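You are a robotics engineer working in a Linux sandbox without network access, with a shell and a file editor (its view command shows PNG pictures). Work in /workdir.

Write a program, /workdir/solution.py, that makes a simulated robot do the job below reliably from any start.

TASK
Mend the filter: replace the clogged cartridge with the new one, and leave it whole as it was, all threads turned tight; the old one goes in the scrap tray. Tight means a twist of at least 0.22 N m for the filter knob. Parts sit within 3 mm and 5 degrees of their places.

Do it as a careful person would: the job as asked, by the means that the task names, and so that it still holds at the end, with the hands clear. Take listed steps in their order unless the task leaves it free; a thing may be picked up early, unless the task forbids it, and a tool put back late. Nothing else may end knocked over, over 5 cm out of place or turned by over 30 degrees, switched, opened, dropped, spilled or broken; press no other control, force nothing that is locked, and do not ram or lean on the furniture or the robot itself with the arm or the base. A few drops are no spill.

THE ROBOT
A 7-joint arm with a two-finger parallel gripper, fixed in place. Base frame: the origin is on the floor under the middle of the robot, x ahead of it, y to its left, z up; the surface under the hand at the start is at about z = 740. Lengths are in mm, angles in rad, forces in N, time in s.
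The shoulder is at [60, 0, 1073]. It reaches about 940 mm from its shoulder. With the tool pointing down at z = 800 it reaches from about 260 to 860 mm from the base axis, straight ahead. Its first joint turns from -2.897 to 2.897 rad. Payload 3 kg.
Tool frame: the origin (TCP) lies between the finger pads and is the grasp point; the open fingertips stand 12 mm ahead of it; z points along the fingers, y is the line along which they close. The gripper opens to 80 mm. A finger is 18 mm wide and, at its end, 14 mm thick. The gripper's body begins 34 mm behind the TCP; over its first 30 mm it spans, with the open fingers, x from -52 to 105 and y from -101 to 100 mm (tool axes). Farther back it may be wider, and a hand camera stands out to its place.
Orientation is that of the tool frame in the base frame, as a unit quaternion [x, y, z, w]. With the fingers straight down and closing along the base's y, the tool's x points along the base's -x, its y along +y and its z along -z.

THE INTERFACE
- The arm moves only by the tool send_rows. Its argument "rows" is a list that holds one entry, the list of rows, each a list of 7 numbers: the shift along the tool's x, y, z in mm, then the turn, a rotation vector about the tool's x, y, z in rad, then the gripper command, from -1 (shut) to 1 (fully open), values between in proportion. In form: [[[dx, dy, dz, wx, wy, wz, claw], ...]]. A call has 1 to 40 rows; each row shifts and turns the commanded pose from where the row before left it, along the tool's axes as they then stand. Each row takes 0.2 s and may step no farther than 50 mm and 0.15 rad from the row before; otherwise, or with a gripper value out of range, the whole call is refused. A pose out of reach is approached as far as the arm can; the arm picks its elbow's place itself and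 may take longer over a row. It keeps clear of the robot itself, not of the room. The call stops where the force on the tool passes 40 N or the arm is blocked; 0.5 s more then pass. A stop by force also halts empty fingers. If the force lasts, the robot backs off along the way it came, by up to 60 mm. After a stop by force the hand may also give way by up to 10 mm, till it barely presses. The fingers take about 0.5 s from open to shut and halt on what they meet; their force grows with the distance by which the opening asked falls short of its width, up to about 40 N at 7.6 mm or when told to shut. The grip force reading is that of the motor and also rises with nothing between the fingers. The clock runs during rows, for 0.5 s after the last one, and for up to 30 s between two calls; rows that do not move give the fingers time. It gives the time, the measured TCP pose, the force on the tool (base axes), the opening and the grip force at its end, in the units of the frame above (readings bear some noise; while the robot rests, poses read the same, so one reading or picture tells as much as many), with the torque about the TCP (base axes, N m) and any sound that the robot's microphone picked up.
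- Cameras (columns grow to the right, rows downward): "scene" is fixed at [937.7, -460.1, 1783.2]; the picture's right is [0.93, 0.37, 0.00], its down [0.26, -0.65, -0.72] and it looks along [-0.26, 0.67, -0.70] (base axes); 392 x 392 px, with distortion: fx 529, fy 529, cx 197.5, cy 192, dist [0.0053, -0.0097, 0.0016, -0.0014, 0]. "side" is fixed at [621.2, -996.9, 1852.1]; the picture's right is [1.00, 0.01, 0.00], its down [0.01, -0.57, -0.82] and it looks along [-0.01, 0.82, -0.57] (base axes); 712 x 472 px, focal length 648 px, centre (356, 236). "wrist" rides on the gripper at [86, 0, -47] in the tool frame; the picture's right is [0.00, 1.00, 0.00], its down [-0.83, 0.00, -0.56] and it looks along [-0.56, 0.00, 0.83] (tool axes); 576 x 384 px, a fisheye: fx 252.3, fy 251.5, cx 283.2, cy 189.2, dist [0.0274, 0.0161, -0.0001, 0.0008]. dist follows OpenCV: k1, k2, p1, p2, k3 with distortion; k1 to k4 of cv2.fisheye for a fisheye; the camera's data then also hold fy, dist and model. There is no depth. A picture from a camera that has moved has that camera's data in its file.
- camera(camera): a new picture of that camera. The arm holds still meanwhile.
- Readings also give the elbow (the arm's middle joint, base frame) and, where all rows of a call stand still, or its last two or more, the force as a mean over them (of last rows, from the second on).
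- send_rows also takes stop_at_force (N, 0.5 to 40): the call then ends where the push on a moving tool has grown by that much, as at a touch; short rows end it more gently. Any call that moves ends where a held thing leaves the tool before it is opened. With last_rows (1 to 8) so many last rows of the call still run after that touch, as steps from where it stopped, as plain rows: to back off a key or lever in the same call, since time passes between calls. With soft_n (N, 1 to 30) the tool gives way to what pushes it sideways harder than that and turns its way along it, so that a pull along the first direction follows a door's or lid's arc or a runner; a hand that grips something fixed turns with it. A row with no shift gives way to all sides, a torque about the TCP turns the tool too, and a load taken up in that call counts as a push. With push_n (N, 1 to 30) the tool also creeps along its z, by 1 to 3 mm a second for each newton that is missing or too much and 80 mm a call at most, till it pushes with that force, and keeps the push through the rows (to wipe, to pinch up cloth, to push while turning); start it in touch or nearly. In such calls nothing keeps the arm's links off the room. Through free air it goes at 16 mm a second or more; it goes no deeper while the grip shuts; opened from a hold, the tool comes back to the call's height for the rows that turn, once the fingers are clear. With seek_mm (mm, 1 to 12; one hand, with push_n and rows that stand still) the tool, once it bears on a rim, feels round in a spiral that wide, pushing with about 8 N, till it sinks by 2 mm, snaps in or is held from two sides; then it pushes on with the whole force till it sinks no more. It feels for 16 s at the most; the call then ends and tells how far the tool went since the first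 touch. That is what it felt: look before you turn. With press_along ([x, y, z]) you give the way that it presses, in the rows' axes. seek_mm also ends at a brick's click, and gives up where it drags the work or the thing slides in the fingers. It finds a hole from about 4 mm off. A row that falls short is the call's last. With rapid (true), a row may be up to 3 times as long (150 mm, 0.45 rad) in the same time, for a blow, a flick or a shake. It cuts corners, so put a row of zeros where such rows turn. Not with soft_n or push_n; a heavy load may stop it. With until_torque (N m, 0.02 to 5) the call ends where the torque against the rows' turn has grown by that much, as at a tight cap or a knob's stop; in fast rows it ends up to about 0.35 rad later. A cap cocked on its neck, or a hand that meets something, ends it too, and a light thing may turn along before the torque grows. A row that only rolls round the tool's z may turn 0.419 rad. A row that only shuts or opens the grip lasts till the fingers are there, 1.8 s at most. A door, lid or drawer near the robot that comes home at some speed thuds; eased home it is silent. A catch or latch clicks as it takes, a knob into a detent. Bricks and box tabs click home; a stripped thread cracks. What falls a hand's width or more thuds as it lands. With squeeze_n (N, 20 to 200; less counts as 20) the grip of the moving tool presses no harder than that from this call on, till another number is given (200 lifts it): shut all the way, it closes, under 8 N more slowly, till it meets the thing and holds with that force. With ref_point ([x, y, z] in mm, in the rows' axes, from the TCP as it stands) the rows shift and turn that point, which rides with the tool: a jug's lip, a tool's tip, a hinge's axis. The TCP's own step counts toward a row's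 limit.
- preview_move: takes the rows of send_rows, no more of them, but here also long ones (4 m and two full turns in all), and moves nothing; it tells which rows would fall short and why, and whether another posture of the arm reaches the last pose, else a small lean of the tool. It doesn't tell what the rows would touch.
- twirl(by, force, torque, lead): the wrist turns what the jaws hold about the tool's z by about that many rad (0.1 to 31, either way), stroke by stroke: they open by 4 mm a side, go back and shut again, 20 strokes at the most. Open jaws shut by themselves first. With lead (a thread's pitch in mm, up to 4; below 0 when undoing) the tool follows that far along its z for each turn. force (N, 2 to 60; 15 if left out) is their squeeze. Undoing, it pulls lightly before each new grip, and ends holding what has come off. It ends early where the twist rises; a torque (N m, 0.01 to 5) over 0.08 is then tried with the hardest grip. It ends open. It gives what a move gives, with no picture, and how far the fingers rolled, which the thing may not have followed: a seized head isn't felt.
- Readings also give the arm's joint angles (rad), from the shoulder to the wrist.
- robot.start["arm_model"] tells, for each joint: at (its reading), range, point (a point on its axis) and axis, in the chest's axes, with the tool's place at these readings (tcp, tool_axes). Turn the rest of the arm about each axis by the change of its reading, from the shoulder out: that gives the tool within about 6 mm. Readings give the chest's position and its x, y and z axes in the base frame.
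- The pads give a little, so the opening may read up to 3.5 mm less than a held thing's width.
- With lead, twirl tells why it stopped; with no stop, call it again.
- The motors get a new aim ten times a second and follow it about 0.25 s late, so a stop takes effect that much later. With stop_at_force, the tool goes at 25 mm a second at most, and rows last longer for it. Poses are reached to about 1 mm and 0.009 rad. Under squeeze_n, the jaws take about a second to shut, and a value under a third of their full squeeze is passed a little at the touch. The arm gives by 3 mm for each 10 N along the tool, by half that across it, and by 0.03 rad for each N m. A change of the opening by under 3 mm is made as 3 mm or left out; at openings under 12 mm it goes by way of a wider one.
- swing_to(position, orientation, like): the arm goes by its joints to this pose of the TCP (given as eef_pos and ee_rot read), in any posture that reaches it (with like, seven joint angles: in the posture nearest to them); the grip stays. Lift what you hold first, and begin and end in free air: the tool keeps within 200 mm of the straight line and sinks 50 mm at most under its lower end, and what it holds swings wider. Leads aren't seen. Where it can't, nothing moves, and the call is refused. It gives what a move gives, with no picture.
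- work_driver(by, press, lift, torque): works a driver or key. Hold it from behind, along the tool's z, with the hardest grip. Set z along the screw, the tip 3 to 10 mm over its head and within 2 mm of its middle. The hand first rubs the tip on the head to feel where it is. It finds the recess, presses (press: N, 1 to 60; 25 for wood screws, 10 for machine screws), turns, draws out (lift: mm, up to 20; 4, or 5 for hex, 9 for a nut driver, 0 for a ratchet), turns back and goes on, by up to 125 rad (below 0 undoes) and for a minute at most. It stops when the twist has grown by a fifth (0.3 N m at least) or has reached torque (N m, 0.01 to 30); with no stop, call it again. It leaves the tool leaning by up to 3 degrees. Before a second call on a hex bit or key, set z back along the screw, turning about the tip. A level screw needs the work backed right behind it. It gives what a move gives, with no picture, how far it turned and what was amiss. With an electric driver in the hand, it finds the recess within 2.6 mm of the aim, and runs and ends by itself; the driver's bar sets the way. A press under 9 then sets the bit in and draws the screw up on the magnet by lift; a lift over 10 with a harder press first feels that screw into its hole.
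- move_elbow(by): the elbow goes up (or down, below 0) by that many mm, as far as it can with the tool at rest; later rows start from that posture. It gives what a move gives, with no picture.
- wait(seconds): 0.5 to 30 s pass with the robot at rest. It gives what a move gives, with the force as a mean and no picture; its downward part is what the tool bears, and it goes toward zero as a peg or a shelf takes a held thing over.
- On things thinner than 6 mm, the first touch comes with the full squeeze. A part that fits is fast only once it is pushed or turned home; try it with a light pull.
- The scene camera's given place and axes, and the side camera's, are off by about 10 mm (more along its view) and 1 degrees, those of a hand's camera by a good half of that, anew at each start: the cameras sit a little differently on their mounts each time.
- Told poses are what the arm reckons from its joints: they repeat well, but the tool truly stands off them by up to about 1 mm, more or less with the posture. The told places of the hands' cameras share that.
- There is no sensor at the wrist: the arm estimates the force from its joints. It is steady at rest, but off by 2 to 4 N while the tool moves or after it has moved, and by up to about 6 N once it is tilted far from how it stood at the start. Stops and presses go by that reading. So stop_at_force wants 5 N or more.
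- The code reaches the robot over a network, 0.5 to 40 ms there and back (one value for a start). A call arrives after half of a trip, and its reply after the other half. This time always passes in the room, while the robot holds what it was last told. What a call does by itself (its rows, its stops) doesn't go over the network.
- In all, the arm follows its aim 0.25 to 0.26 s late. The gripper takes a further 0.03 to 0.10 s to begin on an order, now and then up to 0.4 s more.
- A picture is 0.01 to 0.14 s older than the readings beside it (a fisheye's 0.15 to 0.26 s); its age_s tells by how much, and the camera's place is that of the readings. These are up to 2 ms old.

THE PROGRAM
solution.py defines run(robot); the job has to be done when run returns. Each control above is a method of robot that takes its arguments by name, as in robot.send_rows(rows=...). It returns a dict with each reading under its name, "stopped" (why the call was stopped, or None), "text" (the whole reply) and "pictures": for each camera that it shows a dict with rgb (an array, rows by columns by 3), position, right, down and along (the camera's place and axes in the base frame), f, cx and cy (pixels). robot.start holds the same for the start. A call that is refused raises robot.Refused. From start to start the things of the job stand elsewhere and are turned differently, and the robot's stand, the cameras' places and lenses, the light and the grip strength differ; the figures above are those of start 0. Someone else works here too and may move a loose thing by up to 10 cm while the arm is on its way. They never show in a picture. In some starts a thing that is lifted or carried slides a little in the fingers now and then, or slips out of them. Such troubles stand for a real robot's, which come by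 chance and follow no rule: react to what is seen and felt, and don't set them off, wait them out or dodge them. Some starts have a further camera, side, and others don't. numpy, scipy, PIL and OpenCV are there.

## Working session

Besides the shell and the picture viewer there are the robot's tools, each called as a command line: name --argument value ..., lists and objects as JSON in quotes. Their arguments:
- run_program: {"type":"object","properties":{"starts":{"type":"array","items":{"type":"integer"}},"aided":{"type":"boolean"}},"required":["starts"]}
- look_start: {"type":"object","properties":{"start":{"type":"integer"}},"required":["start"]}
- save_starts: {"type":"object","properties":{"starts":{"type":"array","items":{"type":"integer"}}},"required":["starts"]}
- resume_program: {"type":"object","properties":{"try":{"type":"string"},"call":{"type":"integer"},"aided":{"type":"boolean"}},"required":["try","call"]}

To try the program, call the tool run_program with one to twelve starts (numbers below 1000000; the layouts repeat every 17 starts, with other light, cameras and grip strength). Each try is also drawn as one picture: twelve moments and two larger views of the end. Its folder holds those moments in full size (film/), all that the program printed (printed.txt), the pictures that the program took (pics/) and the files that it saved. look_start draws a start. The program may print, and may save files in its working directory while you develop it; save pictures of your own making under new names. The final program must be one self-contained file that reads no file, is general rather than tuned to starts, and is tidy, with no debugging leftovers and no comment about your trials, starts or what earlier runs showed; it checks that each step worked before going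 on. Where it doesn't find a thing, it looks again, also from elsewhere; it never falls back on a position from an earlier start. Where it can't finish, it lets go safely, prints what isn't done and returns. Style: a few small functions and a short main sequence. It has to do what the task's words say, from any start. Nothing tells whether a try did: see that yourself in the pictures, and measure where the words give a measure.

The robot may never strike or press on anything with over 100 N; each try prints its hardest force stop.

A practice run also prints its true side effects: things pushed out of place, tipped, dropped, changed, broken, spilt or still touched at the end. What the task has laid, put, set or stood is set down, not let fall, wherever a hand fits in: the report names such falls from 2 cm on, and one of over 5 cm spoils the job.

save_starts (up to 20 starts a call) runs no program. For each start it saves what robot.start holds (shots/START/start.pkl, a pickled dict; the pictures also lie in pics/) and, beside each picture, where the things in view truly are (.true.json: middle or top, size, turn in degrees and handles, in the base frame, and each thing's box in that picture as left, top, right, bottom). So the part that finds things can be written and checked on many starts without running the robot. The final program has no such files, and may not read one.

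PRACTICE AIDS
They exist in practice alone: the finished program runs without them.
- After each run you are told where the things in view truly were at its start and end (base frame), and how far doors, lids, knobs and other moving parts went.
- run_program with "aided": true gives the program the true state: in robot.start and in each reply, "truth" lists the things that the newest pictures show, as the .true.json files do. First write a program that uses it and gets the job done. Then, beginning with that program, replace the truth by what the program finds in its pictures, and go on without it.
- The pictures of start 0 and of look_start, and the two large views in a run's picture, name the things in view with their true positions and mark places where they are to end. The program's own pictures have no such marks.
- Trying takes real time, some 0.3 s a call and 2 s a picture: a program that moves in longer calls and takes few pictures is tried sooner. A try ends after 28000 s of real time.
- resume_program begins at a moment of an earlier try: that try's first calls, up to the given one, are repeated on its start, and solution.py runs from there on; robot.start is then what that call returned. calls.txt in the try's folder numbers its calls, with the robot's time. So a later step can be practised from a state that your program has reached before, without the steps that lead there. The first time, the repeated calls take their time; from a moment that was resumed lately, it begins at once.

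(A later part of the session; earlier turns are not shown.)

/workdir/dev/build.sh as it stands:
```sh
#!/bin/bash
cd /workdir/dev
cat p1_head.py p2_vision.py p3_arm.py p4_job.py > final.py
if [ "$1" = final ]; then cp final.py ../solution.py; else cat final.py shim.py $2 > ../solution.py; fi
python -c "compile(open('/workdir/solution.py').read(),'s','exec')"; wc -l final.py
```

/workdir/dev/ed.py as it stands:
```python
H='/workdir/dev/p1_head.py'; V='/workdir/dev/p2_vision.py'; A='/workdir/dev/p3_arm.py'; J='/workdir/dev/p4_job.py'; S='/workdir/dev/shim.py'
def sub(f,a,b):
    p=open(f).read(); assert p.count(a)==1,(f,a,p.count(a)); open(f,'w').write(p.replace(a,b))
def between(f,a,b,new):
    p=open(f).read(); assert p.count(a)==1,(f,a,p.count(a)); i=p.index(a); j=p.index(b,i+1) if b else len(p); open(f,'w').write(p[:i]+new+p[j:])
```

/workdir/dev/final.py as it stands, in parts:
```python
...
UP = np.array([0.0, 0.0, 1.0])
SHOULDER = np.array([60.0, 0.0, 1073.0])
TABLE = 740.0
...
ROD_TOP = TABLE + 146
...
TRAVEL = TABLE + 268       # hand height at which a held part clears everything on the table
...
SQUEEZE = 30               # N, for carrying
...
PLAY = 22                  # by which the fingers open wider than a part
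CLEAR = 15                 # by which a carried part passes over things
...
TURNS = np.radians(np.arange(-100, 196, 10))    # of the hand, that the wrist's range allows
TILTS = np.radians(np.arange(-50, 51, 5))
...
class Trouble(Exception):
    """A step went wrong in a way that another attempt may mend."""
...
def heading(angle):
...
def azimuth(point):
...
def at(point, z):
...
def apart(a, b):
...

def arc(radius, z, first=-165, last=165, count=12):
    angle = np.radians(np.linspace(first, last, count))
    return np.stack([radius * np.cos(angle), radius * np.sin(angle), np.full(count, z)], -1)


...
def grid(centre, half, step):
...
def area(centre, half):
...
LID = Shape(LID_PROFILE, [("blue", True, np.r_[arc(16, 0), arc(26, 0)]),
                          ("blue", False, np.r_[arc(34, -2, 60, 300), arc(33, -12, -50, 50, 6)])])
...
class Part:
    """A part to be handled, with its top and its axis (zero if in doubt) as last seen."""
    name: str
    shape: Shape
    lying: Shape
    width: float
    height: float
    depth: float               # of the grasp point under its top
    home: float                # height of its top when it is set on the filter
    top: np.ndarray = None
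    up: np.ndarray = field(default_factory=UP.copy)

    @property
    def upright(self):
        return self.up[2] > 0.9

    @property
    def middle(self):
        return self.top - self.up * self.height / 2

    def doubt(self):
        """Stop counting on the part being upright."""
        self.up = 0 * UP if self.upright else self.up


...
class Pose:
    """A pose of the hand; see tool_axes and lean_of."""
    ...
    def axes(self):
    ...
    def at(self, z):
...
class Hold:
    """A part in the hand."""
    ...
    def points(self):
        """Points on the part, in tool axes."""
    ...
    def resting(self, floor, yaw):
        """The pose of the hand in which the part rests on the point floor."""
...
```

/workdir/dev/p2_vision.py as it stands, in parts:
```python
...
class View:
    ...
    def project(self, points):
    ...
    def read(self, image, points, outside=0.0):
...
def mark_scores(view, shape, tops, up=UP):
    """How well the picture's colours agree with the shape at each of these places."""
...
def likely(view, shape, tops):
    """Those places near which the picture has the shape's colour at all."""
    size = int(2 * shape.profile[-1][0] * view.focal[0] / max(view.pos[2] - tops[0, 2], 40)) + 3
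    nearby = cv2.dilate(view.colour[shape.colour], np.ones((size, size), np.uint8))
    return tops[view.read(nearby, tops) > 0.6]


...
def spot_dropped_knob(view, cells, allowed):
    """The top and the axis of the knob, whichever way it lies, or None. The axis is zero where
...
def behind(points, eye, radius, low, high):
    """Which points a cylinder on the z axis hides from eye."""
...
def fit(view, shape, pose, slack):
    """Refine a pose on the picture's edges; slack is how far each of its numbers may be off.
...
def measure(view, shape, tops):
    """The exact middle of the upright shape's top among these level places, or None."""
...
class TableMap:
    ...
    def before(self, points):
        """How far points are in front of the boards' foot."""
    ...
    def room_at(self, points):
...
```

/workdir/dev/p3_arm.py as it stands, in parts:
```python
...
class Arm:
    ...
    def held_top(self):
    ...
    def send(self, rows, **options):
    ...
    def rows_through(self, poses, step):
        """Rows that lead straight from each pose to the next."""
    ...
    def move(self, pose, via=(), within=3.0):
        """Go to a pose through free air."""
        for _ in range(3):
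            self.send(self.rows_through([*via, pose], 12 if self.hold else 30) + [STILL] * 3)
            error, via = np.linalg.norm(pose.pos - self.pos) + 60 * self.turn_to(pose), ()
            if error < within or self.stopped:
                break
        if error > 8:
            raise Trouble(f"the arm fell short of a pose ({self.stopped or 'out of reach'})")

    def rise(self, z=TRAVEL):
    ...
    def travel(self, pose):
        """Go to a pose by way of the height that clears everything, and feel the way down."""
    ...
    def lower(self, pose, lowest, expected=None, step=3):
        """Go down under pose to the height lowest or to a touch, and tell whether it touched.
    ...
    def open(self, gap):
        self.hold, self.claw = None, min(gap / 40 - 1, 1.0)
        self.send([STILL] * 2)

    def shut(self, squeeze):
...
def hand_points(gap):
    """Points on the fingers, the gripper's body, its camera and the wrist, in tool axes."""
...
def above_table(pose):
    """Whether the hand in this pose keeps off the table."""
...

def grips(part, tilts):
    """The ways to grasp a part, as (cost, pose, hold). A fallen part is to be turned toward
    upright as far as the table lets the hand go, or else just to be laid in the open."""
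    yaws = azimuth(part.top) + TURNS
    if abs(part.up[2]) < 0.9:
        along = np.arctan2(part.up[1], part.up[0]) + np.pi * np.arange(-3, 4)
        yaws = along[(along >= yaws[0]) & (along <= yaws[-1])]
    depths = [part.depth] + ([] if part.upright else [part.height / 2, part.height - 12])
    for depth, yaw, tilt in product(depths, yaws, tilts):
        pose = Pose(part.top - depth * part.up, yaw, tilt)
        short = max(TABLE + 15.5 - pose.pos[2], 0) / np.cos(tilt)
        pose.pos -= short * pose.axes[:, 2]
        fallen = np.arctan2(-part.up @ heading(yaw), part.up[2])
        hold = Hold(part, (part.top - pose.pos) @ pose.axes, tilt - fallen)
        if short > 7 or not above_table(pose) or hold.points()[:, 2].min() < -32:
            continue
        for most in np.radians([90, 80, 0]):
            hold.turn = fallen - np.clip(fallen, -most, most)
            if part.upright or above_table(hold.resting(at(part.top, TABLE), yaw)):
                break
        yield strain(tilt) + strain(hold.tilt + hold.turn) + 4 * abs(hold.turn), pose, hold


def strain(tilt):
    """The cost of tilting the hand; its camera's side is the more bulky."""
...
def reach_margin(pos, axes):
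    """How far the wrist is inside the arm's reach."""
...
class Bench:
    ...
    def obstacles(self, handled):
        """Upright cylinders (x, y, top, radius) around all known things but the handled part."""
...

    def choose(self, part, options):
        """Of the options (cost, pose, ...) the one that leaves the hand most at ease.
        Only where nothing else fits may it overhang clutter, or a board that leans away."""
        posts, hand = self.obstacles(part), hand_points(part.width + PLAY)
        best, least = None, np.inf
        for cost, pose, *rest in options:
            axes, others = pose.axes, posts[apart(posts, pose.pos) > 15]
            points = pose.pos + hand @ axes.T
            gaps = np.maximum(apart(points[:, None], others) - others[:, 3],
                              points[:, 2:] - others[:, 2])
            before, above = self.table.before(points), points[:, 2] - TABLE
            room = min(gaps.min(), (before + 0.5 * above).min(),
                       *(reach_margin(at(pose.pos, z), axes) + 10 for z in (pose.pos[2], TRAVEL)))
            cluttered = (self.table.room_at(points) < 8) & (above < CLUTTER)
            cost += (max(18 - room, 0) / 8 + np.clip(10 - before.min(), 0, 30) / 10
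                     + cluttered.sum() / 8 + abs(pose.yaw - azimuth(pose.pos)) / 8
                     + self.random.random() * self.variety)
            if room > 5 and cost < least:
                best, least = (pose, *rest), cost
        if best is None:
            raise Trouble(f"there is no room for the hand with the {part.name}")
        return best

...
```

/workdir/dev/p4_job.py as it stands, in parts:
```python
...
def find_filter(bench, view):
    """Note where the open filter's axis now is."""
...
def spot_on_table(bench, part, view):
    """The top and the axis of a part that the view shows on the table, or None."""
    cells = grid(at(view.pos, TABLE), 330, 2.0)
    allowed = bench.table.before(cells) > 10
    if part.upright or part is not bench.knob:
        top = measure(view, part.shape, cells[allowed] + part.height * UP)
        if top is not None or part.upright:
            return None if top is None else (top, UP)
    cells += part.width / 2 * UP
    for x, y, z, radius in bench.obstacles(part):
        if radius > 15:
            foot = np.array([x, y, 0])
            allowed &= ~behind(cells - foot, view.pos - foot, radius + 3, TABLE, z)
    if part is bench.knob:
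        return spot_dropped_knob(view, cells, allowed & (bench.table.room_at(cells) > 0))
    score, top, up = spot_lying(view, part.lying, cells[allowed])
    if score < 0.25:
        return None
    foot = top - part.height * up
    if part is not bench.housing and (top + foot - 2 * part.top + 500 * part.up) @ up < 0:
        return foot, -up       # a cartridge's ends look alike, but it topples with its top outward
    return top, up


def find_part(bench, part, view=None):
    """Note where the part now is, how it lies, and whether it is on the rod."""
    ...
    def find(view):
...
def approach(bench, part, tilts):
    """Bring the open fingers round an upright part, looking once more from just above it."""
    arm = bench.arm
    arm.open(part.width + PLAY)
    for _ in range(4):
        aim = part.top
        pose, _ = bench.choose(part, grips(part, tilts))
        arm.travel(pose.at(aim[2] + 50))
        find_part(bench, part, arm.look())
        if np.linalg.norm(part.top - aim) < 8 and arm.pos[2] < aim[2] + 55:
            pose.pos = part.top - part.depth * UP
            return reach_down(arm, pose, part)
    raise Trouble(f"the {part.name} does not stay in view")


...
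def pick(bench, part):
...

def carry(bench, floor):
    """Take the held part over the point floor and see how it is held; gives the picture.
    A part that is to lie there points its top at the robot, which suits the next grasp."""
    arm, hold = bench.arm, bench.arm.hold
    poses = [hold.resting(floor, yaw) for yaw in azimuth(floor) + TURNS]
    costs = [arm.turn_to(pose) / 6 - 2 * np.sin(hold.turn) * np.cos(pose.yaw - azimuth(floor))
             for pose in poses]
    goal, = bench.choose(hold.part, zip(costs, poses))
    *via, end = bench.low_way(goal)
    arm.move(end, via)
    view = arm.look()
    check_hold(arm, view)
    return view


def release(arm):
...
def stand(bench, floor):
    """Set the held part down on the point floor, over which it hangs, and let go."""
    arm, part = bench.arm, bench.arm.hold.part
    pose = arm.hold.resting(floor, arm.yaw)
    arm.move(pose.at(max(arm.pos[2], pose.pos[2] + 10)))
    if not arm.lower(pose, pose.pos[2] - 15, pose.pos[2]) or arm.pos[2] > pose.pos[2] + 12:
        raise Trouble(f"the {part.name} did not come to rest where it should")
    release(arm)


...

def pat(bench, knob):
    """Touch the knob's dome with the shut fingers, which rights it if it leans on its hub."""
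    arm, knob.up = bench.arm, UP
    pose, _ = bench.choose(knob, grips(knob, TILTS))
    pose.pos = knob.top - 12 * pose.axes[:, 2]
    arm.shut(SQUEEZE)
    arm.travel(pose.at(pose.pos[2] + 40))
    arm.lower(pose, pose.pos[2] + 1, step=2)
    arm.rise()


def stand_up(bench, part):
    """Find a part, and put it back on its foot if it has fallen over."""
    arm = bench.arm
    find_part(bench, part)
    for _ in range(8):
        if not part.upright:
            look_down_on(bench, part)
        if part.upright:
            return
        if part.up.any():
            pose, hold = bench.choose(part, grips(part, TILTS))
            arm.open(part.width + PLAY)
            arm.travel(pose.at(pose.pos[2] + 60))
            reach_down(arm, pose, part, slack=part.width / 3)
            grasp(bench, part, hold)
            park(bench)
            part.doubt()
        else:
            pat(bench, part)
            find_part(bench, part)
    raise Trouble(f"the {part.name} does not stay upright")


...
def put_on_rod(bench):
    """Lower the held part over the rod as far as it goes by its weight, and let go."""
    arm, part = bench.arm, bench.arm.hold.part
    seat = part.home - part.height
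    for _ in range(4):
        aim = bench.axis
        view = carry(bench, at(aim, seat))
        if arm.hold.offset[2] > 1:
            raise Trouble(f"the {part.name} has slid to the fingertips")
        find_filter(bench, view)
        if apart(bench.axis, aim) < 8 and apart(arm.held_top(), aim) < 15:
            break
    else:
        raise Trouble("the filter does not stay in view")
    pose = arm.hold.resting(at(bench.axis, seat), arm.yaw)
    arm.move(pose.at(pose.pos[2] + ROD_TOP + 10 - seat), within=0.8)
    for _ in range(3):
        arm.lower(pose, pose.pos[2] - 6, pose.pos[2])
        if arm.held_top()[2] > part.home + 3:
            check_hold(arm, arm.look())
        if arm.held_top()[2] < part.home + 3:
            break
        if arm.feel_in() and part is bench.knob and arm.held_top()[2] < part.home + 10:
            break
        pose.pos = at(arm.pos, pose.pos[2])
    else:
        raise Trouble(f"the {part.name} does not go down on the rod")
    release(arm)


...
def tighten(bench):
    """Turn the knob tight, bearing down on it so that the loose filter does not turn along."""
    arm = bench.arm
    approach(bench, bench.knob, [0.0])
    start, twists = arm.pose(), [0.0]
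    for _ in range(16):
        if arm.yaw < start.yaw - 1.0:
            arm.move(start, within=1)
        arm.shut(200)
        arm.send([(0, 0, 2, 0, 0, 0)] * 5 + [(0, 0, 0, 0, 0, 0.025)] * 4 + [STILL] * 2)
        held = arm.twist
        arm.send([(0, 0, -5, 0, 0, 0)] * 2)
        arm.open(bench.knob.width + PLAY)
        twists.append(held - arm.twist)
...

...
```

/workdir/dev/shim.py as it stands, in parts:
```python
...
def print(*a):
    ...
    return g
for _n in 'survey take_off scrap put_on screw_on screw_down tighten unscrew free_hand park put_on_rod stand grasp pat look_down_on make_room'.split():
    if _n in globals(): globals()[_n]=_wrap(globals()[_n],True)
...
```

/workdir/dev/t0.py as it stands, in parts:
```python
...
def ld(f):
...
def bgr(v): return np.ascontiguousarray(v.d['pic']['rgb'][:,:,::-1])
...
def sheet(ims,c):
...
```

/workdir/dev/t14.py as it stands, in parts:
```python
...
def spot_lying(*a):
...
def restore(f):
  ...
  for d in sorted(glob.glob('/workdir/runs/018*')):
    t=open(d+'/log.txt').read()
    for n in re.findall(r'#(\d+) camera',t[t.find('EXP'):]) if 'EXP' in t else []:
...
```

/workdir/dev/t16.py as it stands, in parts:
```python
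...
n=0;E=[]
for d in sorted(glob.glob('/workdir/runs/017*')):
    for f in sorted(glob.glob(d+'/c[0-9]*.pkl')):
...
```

```bash
cd /workdir/dev && cat > e7.py <<'EOF'
from ed import *
# grips: skewed grasps of lying parts
between(A,'def grips(part, tilts):','        for most in','''def grips(part, tilts):
    """The ways to grasp a part, as (cost, pose, hold). A fallen part is to be turned toward
    upright as far as the table lets the hand go, or else just to be laid in the open. If the hand
    comes askew to a lying part, the closing fingers swing it into line."""
    yaws = azimuth(part.top) + TURNS
    ways = [(yaw, 0) for yaw in yaws]
    if abs(part.up[2]) < 0.9:
        along = np.arctan2(part.up[1], part.up[0]) + np.pi * np.arange(-3, 4)
        ways = [(yaw + skew, skew) for yaw, skew in product(along, SKEWS)
                if yaws[0] <= yaw + skew <= yaws[-1]
                and (part.width + 18 * abs(np.sin(skew))) / np.cos(skew) < 72]
    depths = [part.depth] + ([] if part.upright else [part.height / 2, part.height - 12])
    for depth, (yaw, skew), tilt in product(depths, ways, tilts):
        pose, up = Pose(part.top - depth * part.up, yaw, tilt), turned(part.up, skew)
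        top, fallen = pose.pos + depth * up, np.arctan2(-up @ heading(yaw), up[2])
        short = max(TABLE + 15.5 - pose.pos[2], 0) / np.cos(tilt)
        pose.pos = pose.pos - short * pose.axes[:, 2]
        hold = Hold(part, (top - pose.pos) @ pose.axes, tilt - fallen)
        if short > 7 or not above_table(pose) or hold.points()[:, 2].min() < -32:
            continue
''')
sub(A,'''        yield strain(tilt) + strain(hold.tilt + hold.turn) + 4 * abs(hold.turn), pose, hold
''','''        cost = strain(tilt) + strain(hold.tilt + hold.turn) + 4 * abs(hold.turn) + 8 * abs(skew)
        yield cost, pose, hold
''')
sub(H,'''STILL =''','''SKEWS = np.radians([0, -12, 12, -24, 24, -36, 36])    # of the hand against a lying part
STILL =''')
sub(H,'''def arc(''','''def turned(vector, angle):
    return Rotation.from_rotvec(angle * UP).apply(vector)


def arc(''')
sub(H,'''    def doubt(self):''','''    @property
    def opening(self):
        """Of the fingers, to go round it."""
        return min(self.width + PLAY, 80) if abs(self.up[2]) > 0.9 else 80

    def doubt(self):''')
sub(A,'hand_points(part.width + PLAY)','hand_points(part.opening)')
sub(A,'min(gap / 40 - 1, 1.0)','min(gap / 40 - 1, 1.0)')
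sub(A,'''    def choose(self''','''    def in_sight(self, part, view, places):
        """At which of these places the view could show the part, past the other things."""
        seen = self.table.before(places) > 5
        for x, y, z, radius in self.obstacles(part):
            if radius > 15:
                foot = np.array([x, y, 0])
                seen &= ~behind(places - foot, view.pos - foot, radius + 3, TABLE, z)
        return seen

    def choose(self''')
between(J,'    cells = grid(at(view.pos, TABLE), 330, 2.0)','    if score < 0.25','''    if part.upright or part is not bench.knob:
        places = likely(view, part.shape, area(at(view.pos, TABLE + part.height), 330))
        top = measure(view, part.shape, places[bench.in_sight(part, view, places)])
        if top is not None or part.upright:
            return None if top is None else (top, UP)
    cells = grid(at(view.pos, TABLE + part.width / 2), 330, 2.0)
    seen = bench.in_sight(part, view, cells)
    if part is bench.knob:
        return spot_dropped_knob(view, cells, seen & (bench.table.room_at(cells) > 0))
    score, top, up = spot_lying(view, part.lying, cells[seen])
''')
sub(V,'''    """Those places near which the picture has the shape's colour at all."""
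''','''    """Those places near which the picture has the shape's colour at all."""
    if not len(tops):
        return tops
''')
sub(J,'''    arm.open(part.width + PLAY)
    for _ in range(4):
        aim = part.top''','''    arm.open(part.opening)
    for _ in range(4):
        aim = part.top''')
sub(J,'''            arm.open(part.width + PLAY)
            arm.travel''','''            arm.open(part.opening)
            arm.travel''')
sub(J,'arm.open(bench.knob.width + PLAY)','arm.open(bench.knob.opening)')
# lift check
sub(J,'''def carry(bench, floor):''','''def lift(arm):
    """Raise the held part a little, and give it up if the filter's weight comes along."""
    start, part = arm.pose(), arm.hold.part
    arm.move(start.at(start.pos[2] + 9))
    if arm.push < -11:
        arm.move(start)
        release(arm)
        raise Trouble(f"the {part.name} is fast on the filter")


def carry(bench, floor):''')
sub(J,'''    arm, hold = bench.arm, bench.arm.hold
''','''    arm, hold = bench.arm, bench.arm.hold
    if apart(arm.pos, bench.axis) < 20 and arm.held_top()[2] < hold.part.home + 10:
        lift(arm)
''')
sub(J,'arm.pos[2] > pose.pos[2] + 12:','arm.pos[2] > pose.pos[2] + 22:')
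between(J,'def pat(bench, knob):','def stand_up','''def right_knob(bench, knob):
    """Feel whether the knob is upright. If it stands higher, it leans on its hub, and falls back
    when the fingertips draw a small circle on it."""
    arm, knob.up = bench.arm, UP
    pose, _ = bench.choose(knob, grips(knob, TILTS))
    pose.pos = knob.top - 12 * pose.axes[:, 2] + (3 + 9 * abs(np.sin(pose.tilt))) * UP
    arm.shut(SQUEEZE)
    arm.travel(pose.at(pose.pos[2] + 40))
    if arm.lower(pose, pose.pos[2], step=2):
        circle = [Pose(arm.pos + shift, pose.yaw, pose.tilt) for shift in arc(7, 0)]
        arm.send(arm.rows_through(circle, 4))
        knob.doubt()
    arm.rise()


''')
sub(J,'''            pat(bench, part)
            find_part(bench, part)
''','''            right_knob(bench, part)
''')
sub(S,'grasp pat ','grasp right_knob ')
between(J,'''        view = carry(bench, at(aim, seat))''','    for _ in range(3):\n        arm.lower','''        view, yaw = carry(bench, at(aim, seat)), arm.yaw
        if arm.hold.offset[2] > 1:
            raise Trouble(f"the {part.name} has slid to the fingertips")
        find_filter(bench, view)
        if apart(bench.axis, aim) < 5:
            break
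    else:
        raise Trouble("the filter does not stay in view")
    pose = arm.hold.resting(at(bench.axis, seat), yaw)
    above = pose.at(pose.pos[2] + ROD_TOP + CLEAR - seat)
    if arm.pos[2] > above.pos[2] + 25 or apart(arm.pos, above.pos) > 25:
        arm.travel(above)
    arm.move(above, within=0.8)
''')
sub(J,'''    stand_up(bench, part)
    pick(bench, part)
    put_on_rod(bench)
    find_part(bench, part)
''','''    stand_up(bench, part)
    if part not in bench.stack:
        pick(bench, part)
        put_on_rod(bench)
        find_part(bench, part)
''')
EOF
python e7.py; sed -i 's/(pat|/(right_knob|/' sum.py rec.py; ./build.sh; cat > t19.py <<'EOF'
__name__='x'; exec(open('/workdir/dev/t14.py').read())
D='/workdir/runs/020_start15'; b=restore(D+'/state122.st'); ims=[]
for f in sorted(glob.glob(D+'/c[0-9]*.pkl')):
    n=int(f[-7:-4])
    if 123<n<207:
        v=ld(f); t=time.time(); r=spot_on_table(b,b.housing,v)
        if r: 
            print(n,r,v.pos,'%.1f'%(time.time()-t),fit(v,LID,r[0],(5,5,1,0,0)),mark_scores(v,LID,r[0][None])); im=bgr(v).copy(); cv2.polylines(im,[v.project(r[0]+arc(29,0,-180,180,30)).astype(np.int32)],True,(0,0,255)); ims.append(im)
sheet(ims[:4],2)
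EOF
python t19.py
```

```text
1310 final.py
124 (array([787.3,  21.6, 848. ]), array([0., 0., 1.])) [ 704.8   16.6 1050.2] 0.3 (array([787.7,  21.6, 847. ,   0. ,   0. ]), np.float64(1.0)) [1.]
151 (array([706.2, 139.1, 848. ]), array([0., 0., 1.])) [ 467.7 -183.6 1090.2] 0.2 (array([706.9, 140.2, 847.2,   0. ,   0. ]), np.float64(0.8055555555555556)) [0.2]
173 (array([748.1, 141. , 848. ]), array([0., 0., 1.])) [ 652.9 -178.5 1091.7] 0.1 (array([749.4, 146.4, 843.5,   0. ,   0. ]), np.float64(0.7361111111111112)) [0.3]
```

View /workdir/dev/v.png

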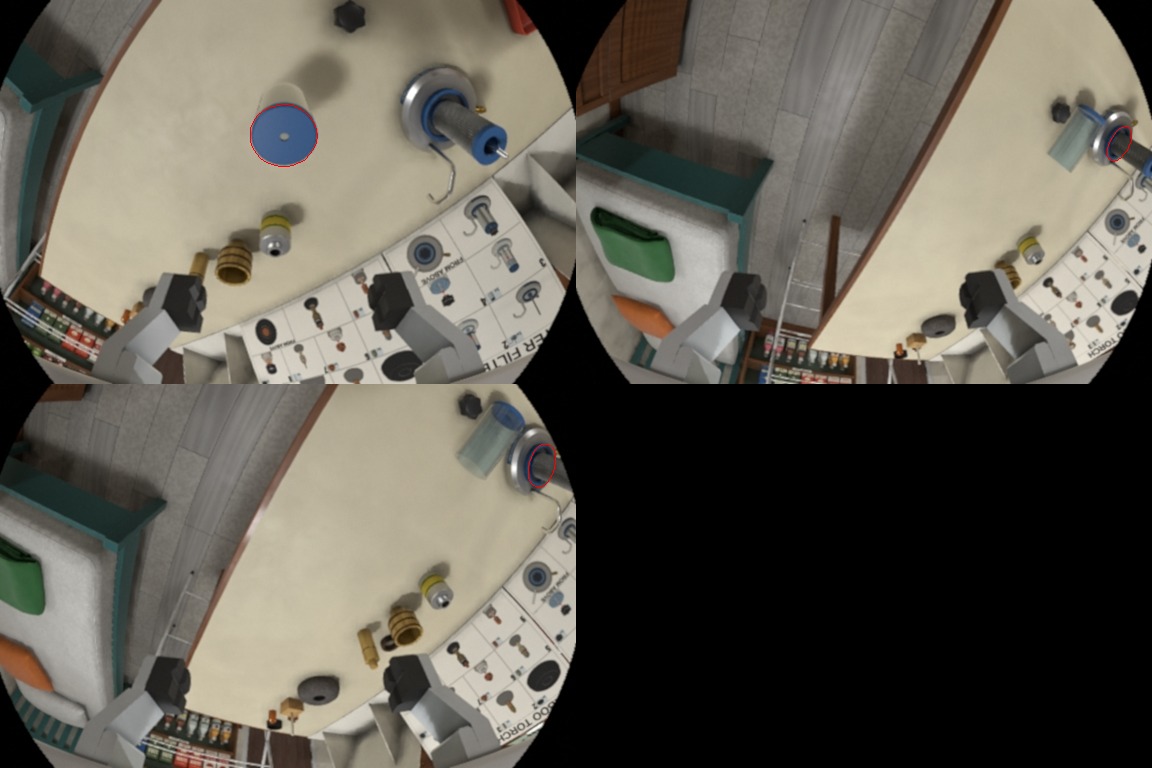

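```bash
cd /workdir/dev && python - <<'EOF'
from ed import *
between(V,'        if share >= shape.least and abs','    return None\n\n\ndef calibrate','''        if share >= shape.least and abs(pose[2] - rough[2]) < 0.06 * (view.pos[2] - rough[2]):
            top = fit(view, shape, at(pose, rough[2]), (5, 5, 0, 0, 0))[0][:3]
            if mark_scores(view, shape, top[None])[0] > 0.4:
                return top
''')
EOF
./build.sh; cat > t20.py <<'EOF'
__name__='x'; exec(open('/workdir/dev/t14.py').read())
import re
rng=np.random.default_rng(1); res={}; t0=time.time()
for D in sorted(glob.glob('/workdir/runs/020*')+glob.glob('/workdir/runs/017*')):
    t=open(D+'/log.txt').read(); i=t.find('>> put_on . new')
    if i<0: continue
    n=int(re.findall(r'#(\d+) ',t[:i])[-1]); 
    for name in ('new','housing','knob'):
      for k in range(5):
        b=restore(D+'/state%03d.st'%n); p=getattr(b,name)
        if name!='new': b.stack=[b.new]+([b.housing] if name=='knob' else [])
        posts=b.obstacles(p)
        while 1:
            c=at(b.axis,TABLE+p.width/2)+rng.uniform(70,280)*heading(rng.uniform(0,6.3)); u=heading(rng.uniform(0,6.3))
            if name=='knob': u=[u,UP,-UP][k%3]; c=c if k%3==0 else at(c,TABLE+11)
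            P=c+np.linspace(-1,1,5)[:,None]*u*(p.height/2-p.width/2 if name!='knob' else 0)
            low=posts[(posts[:,3]>15)|(posts[:,3]==3)]
            if (apart(P[:,None],low)-low[:,3]).min()>p.width/2 and b.table.room_at(P).min()>p.width/2-6 and apart(c,b.tray.mean(0))>70: break
        p.top,p.up=c+u*p.height/2,u
        try: pose,hold=b.choose(p,grips(p,TILTS)); r='ok'
        except Trouble: r='NO'; print(D[14:],name,c,u,'axis %.0f wall %.0f reach %.0f'%(apart(c,b.axis),b.table.before(c),apart(c,SHOULDER)))
        res.setdefault(name,[]).append(r=='ok')
print({k:(np.mean(v),len(v)) for k,v in res.items()},time.time()-t0)
EOF
python t20.py
```

```text
1312 final.py
020_start1 new [494.9 671.5 762. ] [-0.8  0.6  0. ] axis 165 wall 32 reach 800
020_start1 housing [481.1 602.1 769. ] [ 0.6 -0.8  0. ] axis 110 wall 90 reach 735
020_start10 knob [816.2 223.7 758.5] [ 0.1 -1.   0. ] axis 112 wall 117 reach 789
020_start12 knob [633.2 482.9 758.5] [-0. -1.  0.] axis 131 wall 71 reach 750
020_start13 new [889.8 284.1 762. ] [0.9 0.5 0. ] axis 151 wall 77 reach 877
020_start13 new [935.3 201.1 762. ] [-0.6  0.8  0. ] axis 206 wall 104 reach 898
020_start13 housing [877.  318.1 769. ] [-0.6 -0.8  0. ] axis 147 wall 62 reach 877
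020_start13 housing [955.4 158.  769. ] [-0.5 -0.9  0. ] axis 241 wall 120 reach 909
020_start15 new [898.3 190.2 762. ] [ 1.  -0.2  0. ] axis 130 wall 136 reach 860
020_start15 new [905.2  95.3 762. ] [0.3 0.9 0. ] axis 188 wall 198 reach 851
020_start15 housing [942.3 149.7 769. ] [1. 0. 0.] axis 186 wall 134 reach 895
020_start15 housing [902.  202.5 769. ] [-0.1  1.   0. ] axis 130 wall 125 reach 866
020_start15 knob [989.8 185.1 758.5] [ 0.1 -1.   0. ] axis 220 wall 75 reach 948
020_start15 knob [989.7  90.8 758.5] [ 0.8 -0.6  0. ] axis 257 wall 142 reach 934
020_start16 housing [869.5 221.4 769. ] [ 1.  -0.2  0. ] axis 139 wall 136 reach 839
020_start16 knob [814.6 218.7 751. ] [0. 0. 1.] axis 90 wall 177 reach 786
020_start16 knob [834.9 312.7 758.5] [0.9 0.5 0. ] axis 107 wall 95 reach 836
020_start16 knob [809.8 311.8 751. ] [0. 0. 1.] axis 85 wall 114 reach 812
020_start2 new [ 722.3 -550.6  762. ] [-0.7  0.7  0. ] axis 161 wall 78 reach 861
020_start2 new [ 770.  -507.4  762. ] [0.1 1.  0. ] axis 176 wall 31 reach 873
020_start2 knob [ 770.4 -431.5  758.5] [0.2 1.  0. ] axis 161 wall 31 reach 831
020_start4 new [973.2 228.  762. ] [0.9 0.5 0. ] axis 279 wall 52 reach 941
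020_start4 knob [805.5 283.8 758.5] [ 0.9 -0.5  0. ] axis 103 wall 134 reach 798
020_start4 knob [803.6 284.5 751. ] [0. 0. 1.] axis 101 wall 134 reach 796
020_start5 new [861.  240.2 762. ] [-0.8  0.6  0. ] axis 125 wall 123 reach 836
020_start5 new [893.1 347.  762. ] [ 0.9 -0.4  0. ] axis 176 wall 25 reach 902
020_start5 knob [892.9 312.4 751. ] [0. 0. 1.] axis 162 wall 49 reach 890
020_start7 knob [828.4 266.5 758.5] [-0.5 -0.8  0. ] axis 130 wall 132 reach 813
{'new': (np.float64(0.8181818181818182), 55), 'housing': (np.float64(0.8909090909090909), 55), 'knob': (np.float64(0.7818181818181819), 55)} 75.0492012500763
```

```bash
cd /workdir/dev && cat > t21.py <<'EOF'
src=open('/workdir/dev/t20.py').read()
src=src.replace("except Trouble: r='NO'; print(","except Trouble: r='NO'; print(why(b,p),")
src=src.replace("rng=np","""def why(b,part):
    posts, hand = b.obstacles(part), hand_points(part.opening); best=(-99,)
    for cost,pose,h in grips(part,np.radians(np.arange(-60,61,5))):
        axes, others = pose.axes, posts[apart(posts, pose.pos) > 15]; points = pose.pos + hand @ axes.T
        gaps = np.maximum(apart(points[:, None], others) - others[:, 3], points[:, 2:] - others[:, 2])
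        before, above = b.table.before(points), points[:, 2] - TABLE
        r=[gaps.min(), (before + 0.5 * above).min(),*(reach_margin(at(pose.pos, z), axes) + 10 for z in (pose.pos[2], TRAVEL))]
        if min(r)>best[0]: j=np.unravel_index(gaps.argmin(),gaps.shape); best=(round(min(r)),np.round(r),round(np.degrees(pose.tilt)),hand[j[0]],others[j[1],3])
    return best
rng=np""",1).replace("D[14:],name,c,u,","name,")
exec(src)
EOF
python t21.py
```

```text
(-2, array([-2.,  1., 40., 53.]), -35, array([-32., 101., -34.]), np.float64(62.0)) new axis 165 wall 32 reach 800
(3, array([ 3.,  5., 16.,  5.]), -15, array([ 9., 54., 12.]), np.float64(62.0)) housing axis 110 wall 90 reach 735
(-3, array([-3., 44.,  5., -2.]), -5, array([ 11. , -20.2, -34. ]), np.float64(9.0)) knob axis 112 wall 117 reach 789
(4, array([ 4., 15., 71., 70.]), 10, array([ 97.,   0., -50.]), np.float64(9.0)) knob axis 131 wall 71 reach 750
(-4, array([-4., 70., 26., 39.]), -25, array([-53.,   0., -45.]), np.float64(9.0)) new axis 151 wall 77 reach 877
(1, array([ 1., 37.,  3., 35.]), -50, array([-32. ,  20.2, -64. ]), np.float64(9.0)) new axis 206 wall 104 reach 898
(-4, array([-4., 74., 10., 12.]), -15, array([-32. ,  20.2, -34. ]), np.float64(9.0)) housing axis 147 wall 62 reach 877
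(3, array([ 51., 154.,   3.,  27.]), 40, array([-32., 101., -34.]), np.float64(9.0)) housing axis 241 wall 120 reach 909
(-4, array([ -4., 123.,  50.,  69.]), -30, array([ 32. , -20.2, -64. ]), np.float64(9.0)) new axis 130 wall 136 reach 860
(4, array([  4., 213.,   4.,  10.]), 25, array([ 32. ,  80.8, -64. ]), np.float64(29.0)) new axis 188 wall 198 reach 851
(-2, array([ -2., 101.,   6.,  15.]), -25, array([-32. , -40.4, -64. ]), np.float64(9.0)) housing axis 186 wall 134 reach 895
(-16, array([ 15., 127., -16.,  -2.]), 40, array([-9., 54., 12.]), np.float64(9.0)) housing axis 130 wall 125 reach 866
(-88, array([  9.,  58., -88., -74.]), 35, array([ 11., 101., -34.]), np.float64(9.0)) knob axis 220 wall 75 reach 948
(-41, array([ 33., 103., -41.,   1.]), -50, array([ -25.9,  -96.6, -207. ]), np.float64(29.0)) knob axis 257 wall 142 reach 934
(-4, array([ -4., 129.,  67.,  79.]), 25, array([-11. ,  20.2, -34. ]), np.float64(9.0)) housing axis 139 wall 136 reach 839
(-2, array([-2., 96., 14.,  8.]), 0, array([-32. , -20.2, -34. ]), np.float64(9.0)) knob axis 90 wall 177 reach 786
(-4, array([-4., 48., -4., -4.]), -10, array([-53.,  24., -70.]), np.float64(9.0)) knob axis 107 wall 95 reach 836
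(-6, array([-6., 50.,  3., -0.]), -5, array([ 11. ,  60.6, -34. ]), np.float64(9.0)) knob axis 85 wall 114 reach 812
(-3, array([-3., 37.,  7.,  6.]), 10, array([ 11. , -20.2, -34. ]), np.float64(9.0)) new axis 161 wall 78 reach 861
(-25, array([  5., -25.,  33.,  64.]), -45, array([-32., 101., -34.]), np.float64(62.0)) new axis 176 wall 31 reach 873
(-9, array([-1., -9., -8.,  1.]), 35, array([110.,  24., -69.]), np.float64(9.0)) knob axis 161 wall 31 reach 831
(-13, array([  5.,  47., -13.,  30.]), -55, array([ -70.7,   70.7, -207. ]), np.float64(29.0)) new axis 279 wall 52 reach 941
(-2, array([-2., 57., 13., 10.]), 10, array([ 32. , -20.2, -64. ]), np.float64(9.0)) knob axis 103 wall 134 reach 798
(-2, array([-0., 57.,  3., -2.]), 0, array([ 32. , -20.2, -34. ]), np.float64(9.0)) knob axis 101 wall 134 reach 796
(-4, array([-4., 56.,  7.,  4.]), -10, array([ 11. ,  20.2, -34. ]), np.float64(9.0)) new axis 125 wall 123 reach 836
(-3, array([-3.,  0., 13., 50.]), -50, array([-32., 101., -64.]), np.float64(9.0)) new axis 176 wall 25 reach 902
(-2, array([-1., 24., -2., 30.]), -40, array([ -67.6,  -18.1, -130. ]), np.float64(29.0)) knob axis 162 wall 49 reach 890
(-1, array([-1., 89.,  7., 16.]), 35, array([-53.,  24., -45.]), np.float64(9.0)) knob axis 130 wall 132 reach 813
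{'new': (np.float64(0.8181818181818182), 55), 'housing': (np.float64(0.8909090909090909), 55), 'knob': (np.float64(0.7818181818181819), 55)} 92.80825972557068
```

```bash
cd /workdir/dev && sed -i 's/if room > 5 and cost < least/if room > 2 and cost < least/' p3_arm.py && ./build.sh dev x_drop.py
```

```text
1312 final.py
```

run_program --starts '[2,3,11,12,13,15,17,21]' --aided true

```text
start 2: the program ran to its end; ended at 1178 s after 538 calls; force stops 1, the hardest at 40 N; side effects: none; picture: runs/021_start2/film.png
truly, at the start (base frame, mm): cartridge middle [648.0, -582.0, 789.0], turned 177.0 degrees; clear filter housing middle [610.0, -435.0, 818.0], turned -90.0 degrees; filter knob middle [610.0, -435.0, 883.0], turned -90.0 degrees; clogged cartridge middle [610.0, -435.0, 813.0], turned -90.0 degrees; scrap tray top [508.0, -151.0, 744.0], turned -74.0 degrees; scrap tray middle [508.0, -151.0, 752.0], turned -74.0 degrees
truly, at the end (base frame, mm): cartridge middle [610.0, -436.0, 813.0], turned 173.0 degrees; clear filter housing middle [609.0, -435.0, 818.0], turned -83.0 degrees; filter knob middle [777.0, -453.0, 754.0], turned -131.0 degrees; clogged cartridge middle [512.0, -147.0, 793.0], turned -40.0 degrees; scrap tray top [508.0, -151.0, 744.0], turned -74.0 degrees; filter base middle [612.0, -444.0, 813.0], turned -90.0 degrees; torch canister middle [600.0, -730.0, 775.0], turned -90.0 degrees
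Trying to take the knob off: the knob slipped out of the fingers
Trying to take the housing off: the housing slipped out of the fingers
Trying to screw the knob on: the knob is not to be seen
Trying to screw the knob on: the knob is not to be seen
Trying to screw the knob on: the knob is not to be seen
Trying to screw the knob on: the knob is not to be seen
Trying to screw the knob on: the knob is not to be seen
Trying to screw the knob on: the knob is not to be seen
Trying to screw the knob on: the knob is not to be seen
Trying to screw the knob on: the arm fell short of a pose (out of reach)
Trying to screw the knob on: the arm fell short of a pose (out of reach)
Trying to screw the knob on: the arm fell short of a pose (out of reach)
Not done: screw the knob on

start 3: the program ran to its end; ended at 900 s after 254 calls; force stops 0; side effects: none; picture: runs/021_start3/film.png
truly, at the start (base frame, mm): cartridge middle [902.0, 17.0, 789.0], turned -39.0 degrees; clear filter housing middle [774.0, 159.0, 818.0], turned -45.0 degrees; filter knob middle [774.0, 159.0, 883.0], turned -45.0 degrees; clogged cartridge middle [774.0, 159.0, 813.0], turned -45.0 degrees; scrap tray top [586.0, 429.0, 744.0], turned -77.0 degrees; scrap tray middle [586.0, 429.0, 752.0], turned -77.0 degrees
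truly, at the end (base frame, mm): cartridge middle [774.0, 159.0, 813.0], turned -16.0 degrees; clear filter housing middle [775.0, 160.0, 818.0], turned -44.0 degrees; filter knob middle [774.0, 160.0, 883.0], turned -62.0 degrees; clogged cartridge middle [589.0, 433.0, 793.0], turned -39.0 degrees; scrap tray top [586.0, 429.0, 744.0], turned -77.0 degrees; filter base middle [782.0, 155.0, 813.0], turned -45.0 degrees; filter leaflet middle [1032.0, 303.0, 873.0], turned -45.0 degrees; torch canister middle [976.0, -57.0, 775.0], turned -45.0 degrees; scrap tray middle [586.0, 429.0, 752.0], turned -77.0 degrees; syrup caddy leaflet middle [793.0, 545.0, 873.0], turned 135.0 degrees
Trying to fit the new cartridge: the new cartridge slipped out of the fingers
Trying to screw the knob on: the knob slipped out of the fingers
The filter has its new cartridge and is closed tight; the old one is in the tray.

start 11: the program ran to its end; ended at 770 s after 215 calls; force stops 0; side effects: none; picture: runs/021_start11/film.png
truly, at the start (base frame, mm): cartridge middle [663.0, 149.0, 789.0], turned 57.0 degrees; clear filter housing middle [633.0, 300.0, 818.0], turned -45.0 degrees; filter knob middle [633.0, 300.0, 883.0], turned -45.0 degrees; clogged cartridge middle [633.0, 300.0, 813.0], turned -45.0 degrees; scrap tray top [509.0, 506.0, 744.0], turned -38.0 degrees
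truly, at the end (base frame, mm): cartridge middle [634.0, 300.0, 813.0], turned 59.0 degrees; clear filter housing middle [633.0, 300.0, 818.0], turned 164.0 degrees; filter knob middle [633.0, 301.0, 883.0], turned -65.0 degrees; clogged cartridge middle [507.0, 512.0, 793.0], turned -44.0 degrees; scrap tray top [509.0, 506.0, 744.0], turned -38.0 degrees; filter base middle [641.0, 295.0, 813.0], turned -46.0 degrees; filter leaflet middle [890.0, 444.0, 873.0], turned -45.0 degrees; scrap tray middle [509.0, 506.0, 752.0], turned -38.0 degrees; torch canister middle [834.0, 85.0, 775.0], turned -45.0 degrees; syrup caddy leaflet middle [652.0, 687.0, 873.0], turned 135.0 degrees
Trying to take the housing off: the housing slipped out of the fingers
The filter has its new cartridge and is closed tight; the old one is in the tray.

start 12: the program ran to its end; ended at 859 s after 269 calls; force stops 0; side effects: none; picture: runs/021_start12/film.png
truly, at the start (base frame, mm): cartridge middle [654.0, 269.0, 789.0], turned -110.0 degrees; clear filter housing middle [527.0, 407.0, 818.0], turned -45.0 degrees; filter knob middle [527.0, 407.0, 883.0], turned -45.0 degrees; clogged cartridge middle [527.0, 407.0, 813.0], turned -45.0 degrees; scrap tray top [299.0, 520.0, 744.0], turned -31.0 degrees; scrap tray middle [299.0, 520.0, 752.0], turned -31.0 degrees; filter base middle [534.0, 401.0, 813.0], turned -45.0 degrees
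truly, at the end (base frame, mm): cartridge middle [527.0, 406.0, 813.0], turned -142.0 degrees; clear filter housing middle [526.0, 406.0, 818.0], turned -39.0 degrees; filter knob middle [526.0, 406.0, 883.0], turned 102.0 degrees; clogged cartridge middle [302.0, 523.0, 793.0], turned -41.0 degrees; scrap tray top [299.0, 520.0, 744.0], turned -31.0 degrees; filter base middle [534.0, 401.0, 813.0], turned -43.0 degrees; filter leaflet middle [784.0, 551.0, 873.0], turned -45.0 degrees; scrap tray middle [299.0, 520.0, 752.0], turned -31.0 degrees; torch canister middle [728.0, 191.0, 775.0], turned -45.0 degrees; syrup caddy leaflet middle [545.0, 793.0, 873.0], turned 135.0 degrees
Trying to take the housing off: the housing slipped out of the fingers
Trying to take the housing off: the housing did not come to rest where it should
Trying to take the housing off: the arm fell short of a pose (out of reach)
Trying to take the housing off: the arm fell short of a pose (out of reach)
Trying to take the housing off: the arm fell short of a pose (out of reach)
Trying to screw the knob on: the knob slipped out of the fingers
The filter has its new cartridge and is closed tight; the old one is in the tray.

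start 13: the program ran to its end; ended at 945 s after 288 calls; force stops 0; side effects: none; picture: runs/021_start13/film.png
truly, at the start (base frame, mm): cartridge middle [745.0, 26.0, 789.0], turned 167.0 degrees; clear filter housing middle [739.0, 265.0, 818.0], turned -45.0 degrees; filter knob middle [739.0, 265.0, 883.0], turned -45.0 degrees; clogged cartridge middle [739.0, 265.0, 813.0], turned -45.0 degrees; scrap tray top [500.0, 340.0, 744.0], turned -38.0 degrees; scrap tray middle [500.0, 340.0, 752.0], turned -38.0 degrees
truly, at the end (base frame, mm): cartridge middle [738.0, 265.0, 813.0], turned 160.0 degrees; clear filter housing middle [738.0, 265.0, 818.0], turned -123.0 degrees; filter knob middle [738.0, 266.0, 883.0], turned -145.0 degrees; clogged cartridge middle [501.0, 331.0, 793.0], turned -41.0 degrees; scrap tray top [500.0, 340.0, 744.0], turned -38.0 degrees; filter base middle [746.0, 260.0, 813.0], turned -45.0 degrees; filter leaflet middle [996.0, 409.0, 873.0], turned -45.0 degrees; scrap tray middle [500.0, 340.0, 752.0], turned -38.0 degrees; torch canister middle [940.0, 49.0, 775.0], turned -45.0 degrees; syrup caddy leaflet middle [762.0, 661.0, 873.0], turned 137.0 degrees
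Trying to take the knob off: the knob slipped out of the fingers
Trying to put the housing on: the housing slipped out of the fingers
The filter has its new cartridge and is closed tight; the old one is in the tray.

start 15: the program ran to its end; ended at 728 s after 207 calls; force stops 0; side effects: none; picture: runs/021_start15/film.png
truly, at the start (base frame, mm): cartridge middle [870.0, 131.0, 789.0], turned 92.0 degrees; clear filter housing middle [774.0, 230.0, 818.0], turned -45.0 degrees; filter knob middle [774.0, 230.0, 883.0], turned -45.0 degrees; clogged cartridge middle [774.0, 230.0, 813.0], turned -45.0 degrees; scrap tray top [556.0, 360.0, 744.0], turned -51.0 degrees
truly, at the end (base frame, mm): cartridge middle [774.0, 229.0, 813.0], turned 57.0 degrees; clear filter housing middle [774.0, 229.0, 818.0], turned -48.0 degrees; filter knob middle [774.0, 230.0, 883.0], turned -64.0 degrees; clogged cartridge middle [560.0, 363.0, 793.0], turned -37.0 degrees; scrap tray top [556.0, 360.0, 744.0], turned -51.0 degrees; filter base middle [782.0, 224.0, 813.0], turned -46.0 degrees; filter leaflet middle [1032.0, 374.0, 873.0], turned -45.0 degrees; scrap tray middle [556.0, 360.0, 752.0], turned -51.0 degrees; torch canister middle [976.0, 14.0, 775.0], turned -45.0 degrees; syrup caddy leaflet middle [793.0, 616.0, 873.0], turned 135.0 degrees
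Trying to fit the new cartridge: the new cartridge slipped out of the fingers
Trying to put the housing on: the housing slipped out of the fingers
The filter has its new cartridge and is closed tight; the old one is in the tray.

start 17: the program ran to its end; ended at 935 s after 285 calls; force stops 0; side effects: none; picture: runs/021_start17/film.png
truly, at the start (base frame, mm): cartridge middle [816.0, 221.0, 789.0], turned -83.0 degrees; clear filter housing middle [704.0, 300.0, 818.0], turned -45.0 degrees; filter knob middle [704.0, 300.0, 883.0], turned -45.0 degrees; clogged cartridge middle [704.0, 300.0, 813.0], turned -45.0 degrees; scrap tray top [509.0, 391.0, 744.0], turned -55.0 degrees; scrap tray middle [509.0, 391.0, 752.0], turned -55.0 degrees
truly, at the end (base frame, mm): cartridge middle [703.0, 300.0, 813.0], turned -106.0 degrees; clear filter housing middle [703.0, 300.0, 818.0], turned 51.0 degrees; filter knob middle [703.0, 300.0, 883.0], turned 33.0 degrees; clogged cartridge middle [477.0, 298.0, 793.0], turned -36.0 degrees; scrap tray top [476.0, 289.0, 744.0], turned -83.0 degrees; filter base middle [711.0, 294.0, 813.0], turned -46.0 degrees; filter leaflet middle [961.0, 444.0, 873.0], turned -45.0 degrees; scrap tray middle [476.0, 289.0, 752.0], turned -83.0 degrees; torch canister middle [905.0, 85.0, 775.0], turned -45.0 degrees; syrup caddy leaflet middle [722.0, 687.0, 873.0], turned 135.0 degrees
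Trying to take the knob off: the knob slipped out of the fingers
Trying to take the housing off: the housing slipped out of the fingers
Trying to screw the knob on: the knob slipped out of the fingers
The filter has its new cartridge and is closed tight; the old one is in the tray.

start 21: the program ran to its end; ended at 866 s after 252 calls; force stops 0; side effects: none; picture: runs/021_start21/film.png
truly, at the start (base frame, mm): cartridge middle [861.0, 263.0, 789.0], turned -105.0 degrees; clear filter housing middle [704.0, 301.0, 818.0], turned -45.0 degrees; filter knob middle [704.0, 301.0, 883.0], turned -45.0 degrees; clogged cartridge middle [704.0, 301.0, 813.0], turned -45.0 degrees; scrap tray top [478.0, 460.0, 744.0], turned -65.0 degrees; scrap tray middle [478.0, 460.0, 752.0], turned -65.0 degrees; filter base middle [711.0, 295.0, 813.0], turned -45.0 degrees
truly, at the end (base frame, mm): cartridge middle [702.0, 301.0, 813.0], turned -112.0 degrees; clear filter housing middle [702.0, 301.0, 818.0], turned -63.0 degrees; filter knob middle [701.0, 301.0, 883.0], turned -74.0 degrees; clogged cartridge middle [477.0, 469.0, 793.0], turned -45.0 degrees; scrap tray top [478.0, 460.0, 744.0], turned -65.0 degrees; filter base middle [708.0, 295.0, 813.0], turned -49.0 degrees; filter leaflet middle [961.0, 445.0, 873.0], turned -45.0 degrees; torch canister middle [905.0, 85.0, 775.0], turned -45.0 degrees; scrap tray middle [478.0, 460.0, 752.0], turned -65.0 degrees; syrup caddy leaflet middle [722.0, 687.0, 873.0], turned 135.0 degrees
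Trying to take the knob off: the knob slipped out of the fingers
Trying to put the housing on: the housing slipped out of the fingers
The filter has its new cartridge and is closed tight; the old one is in the tray.
```

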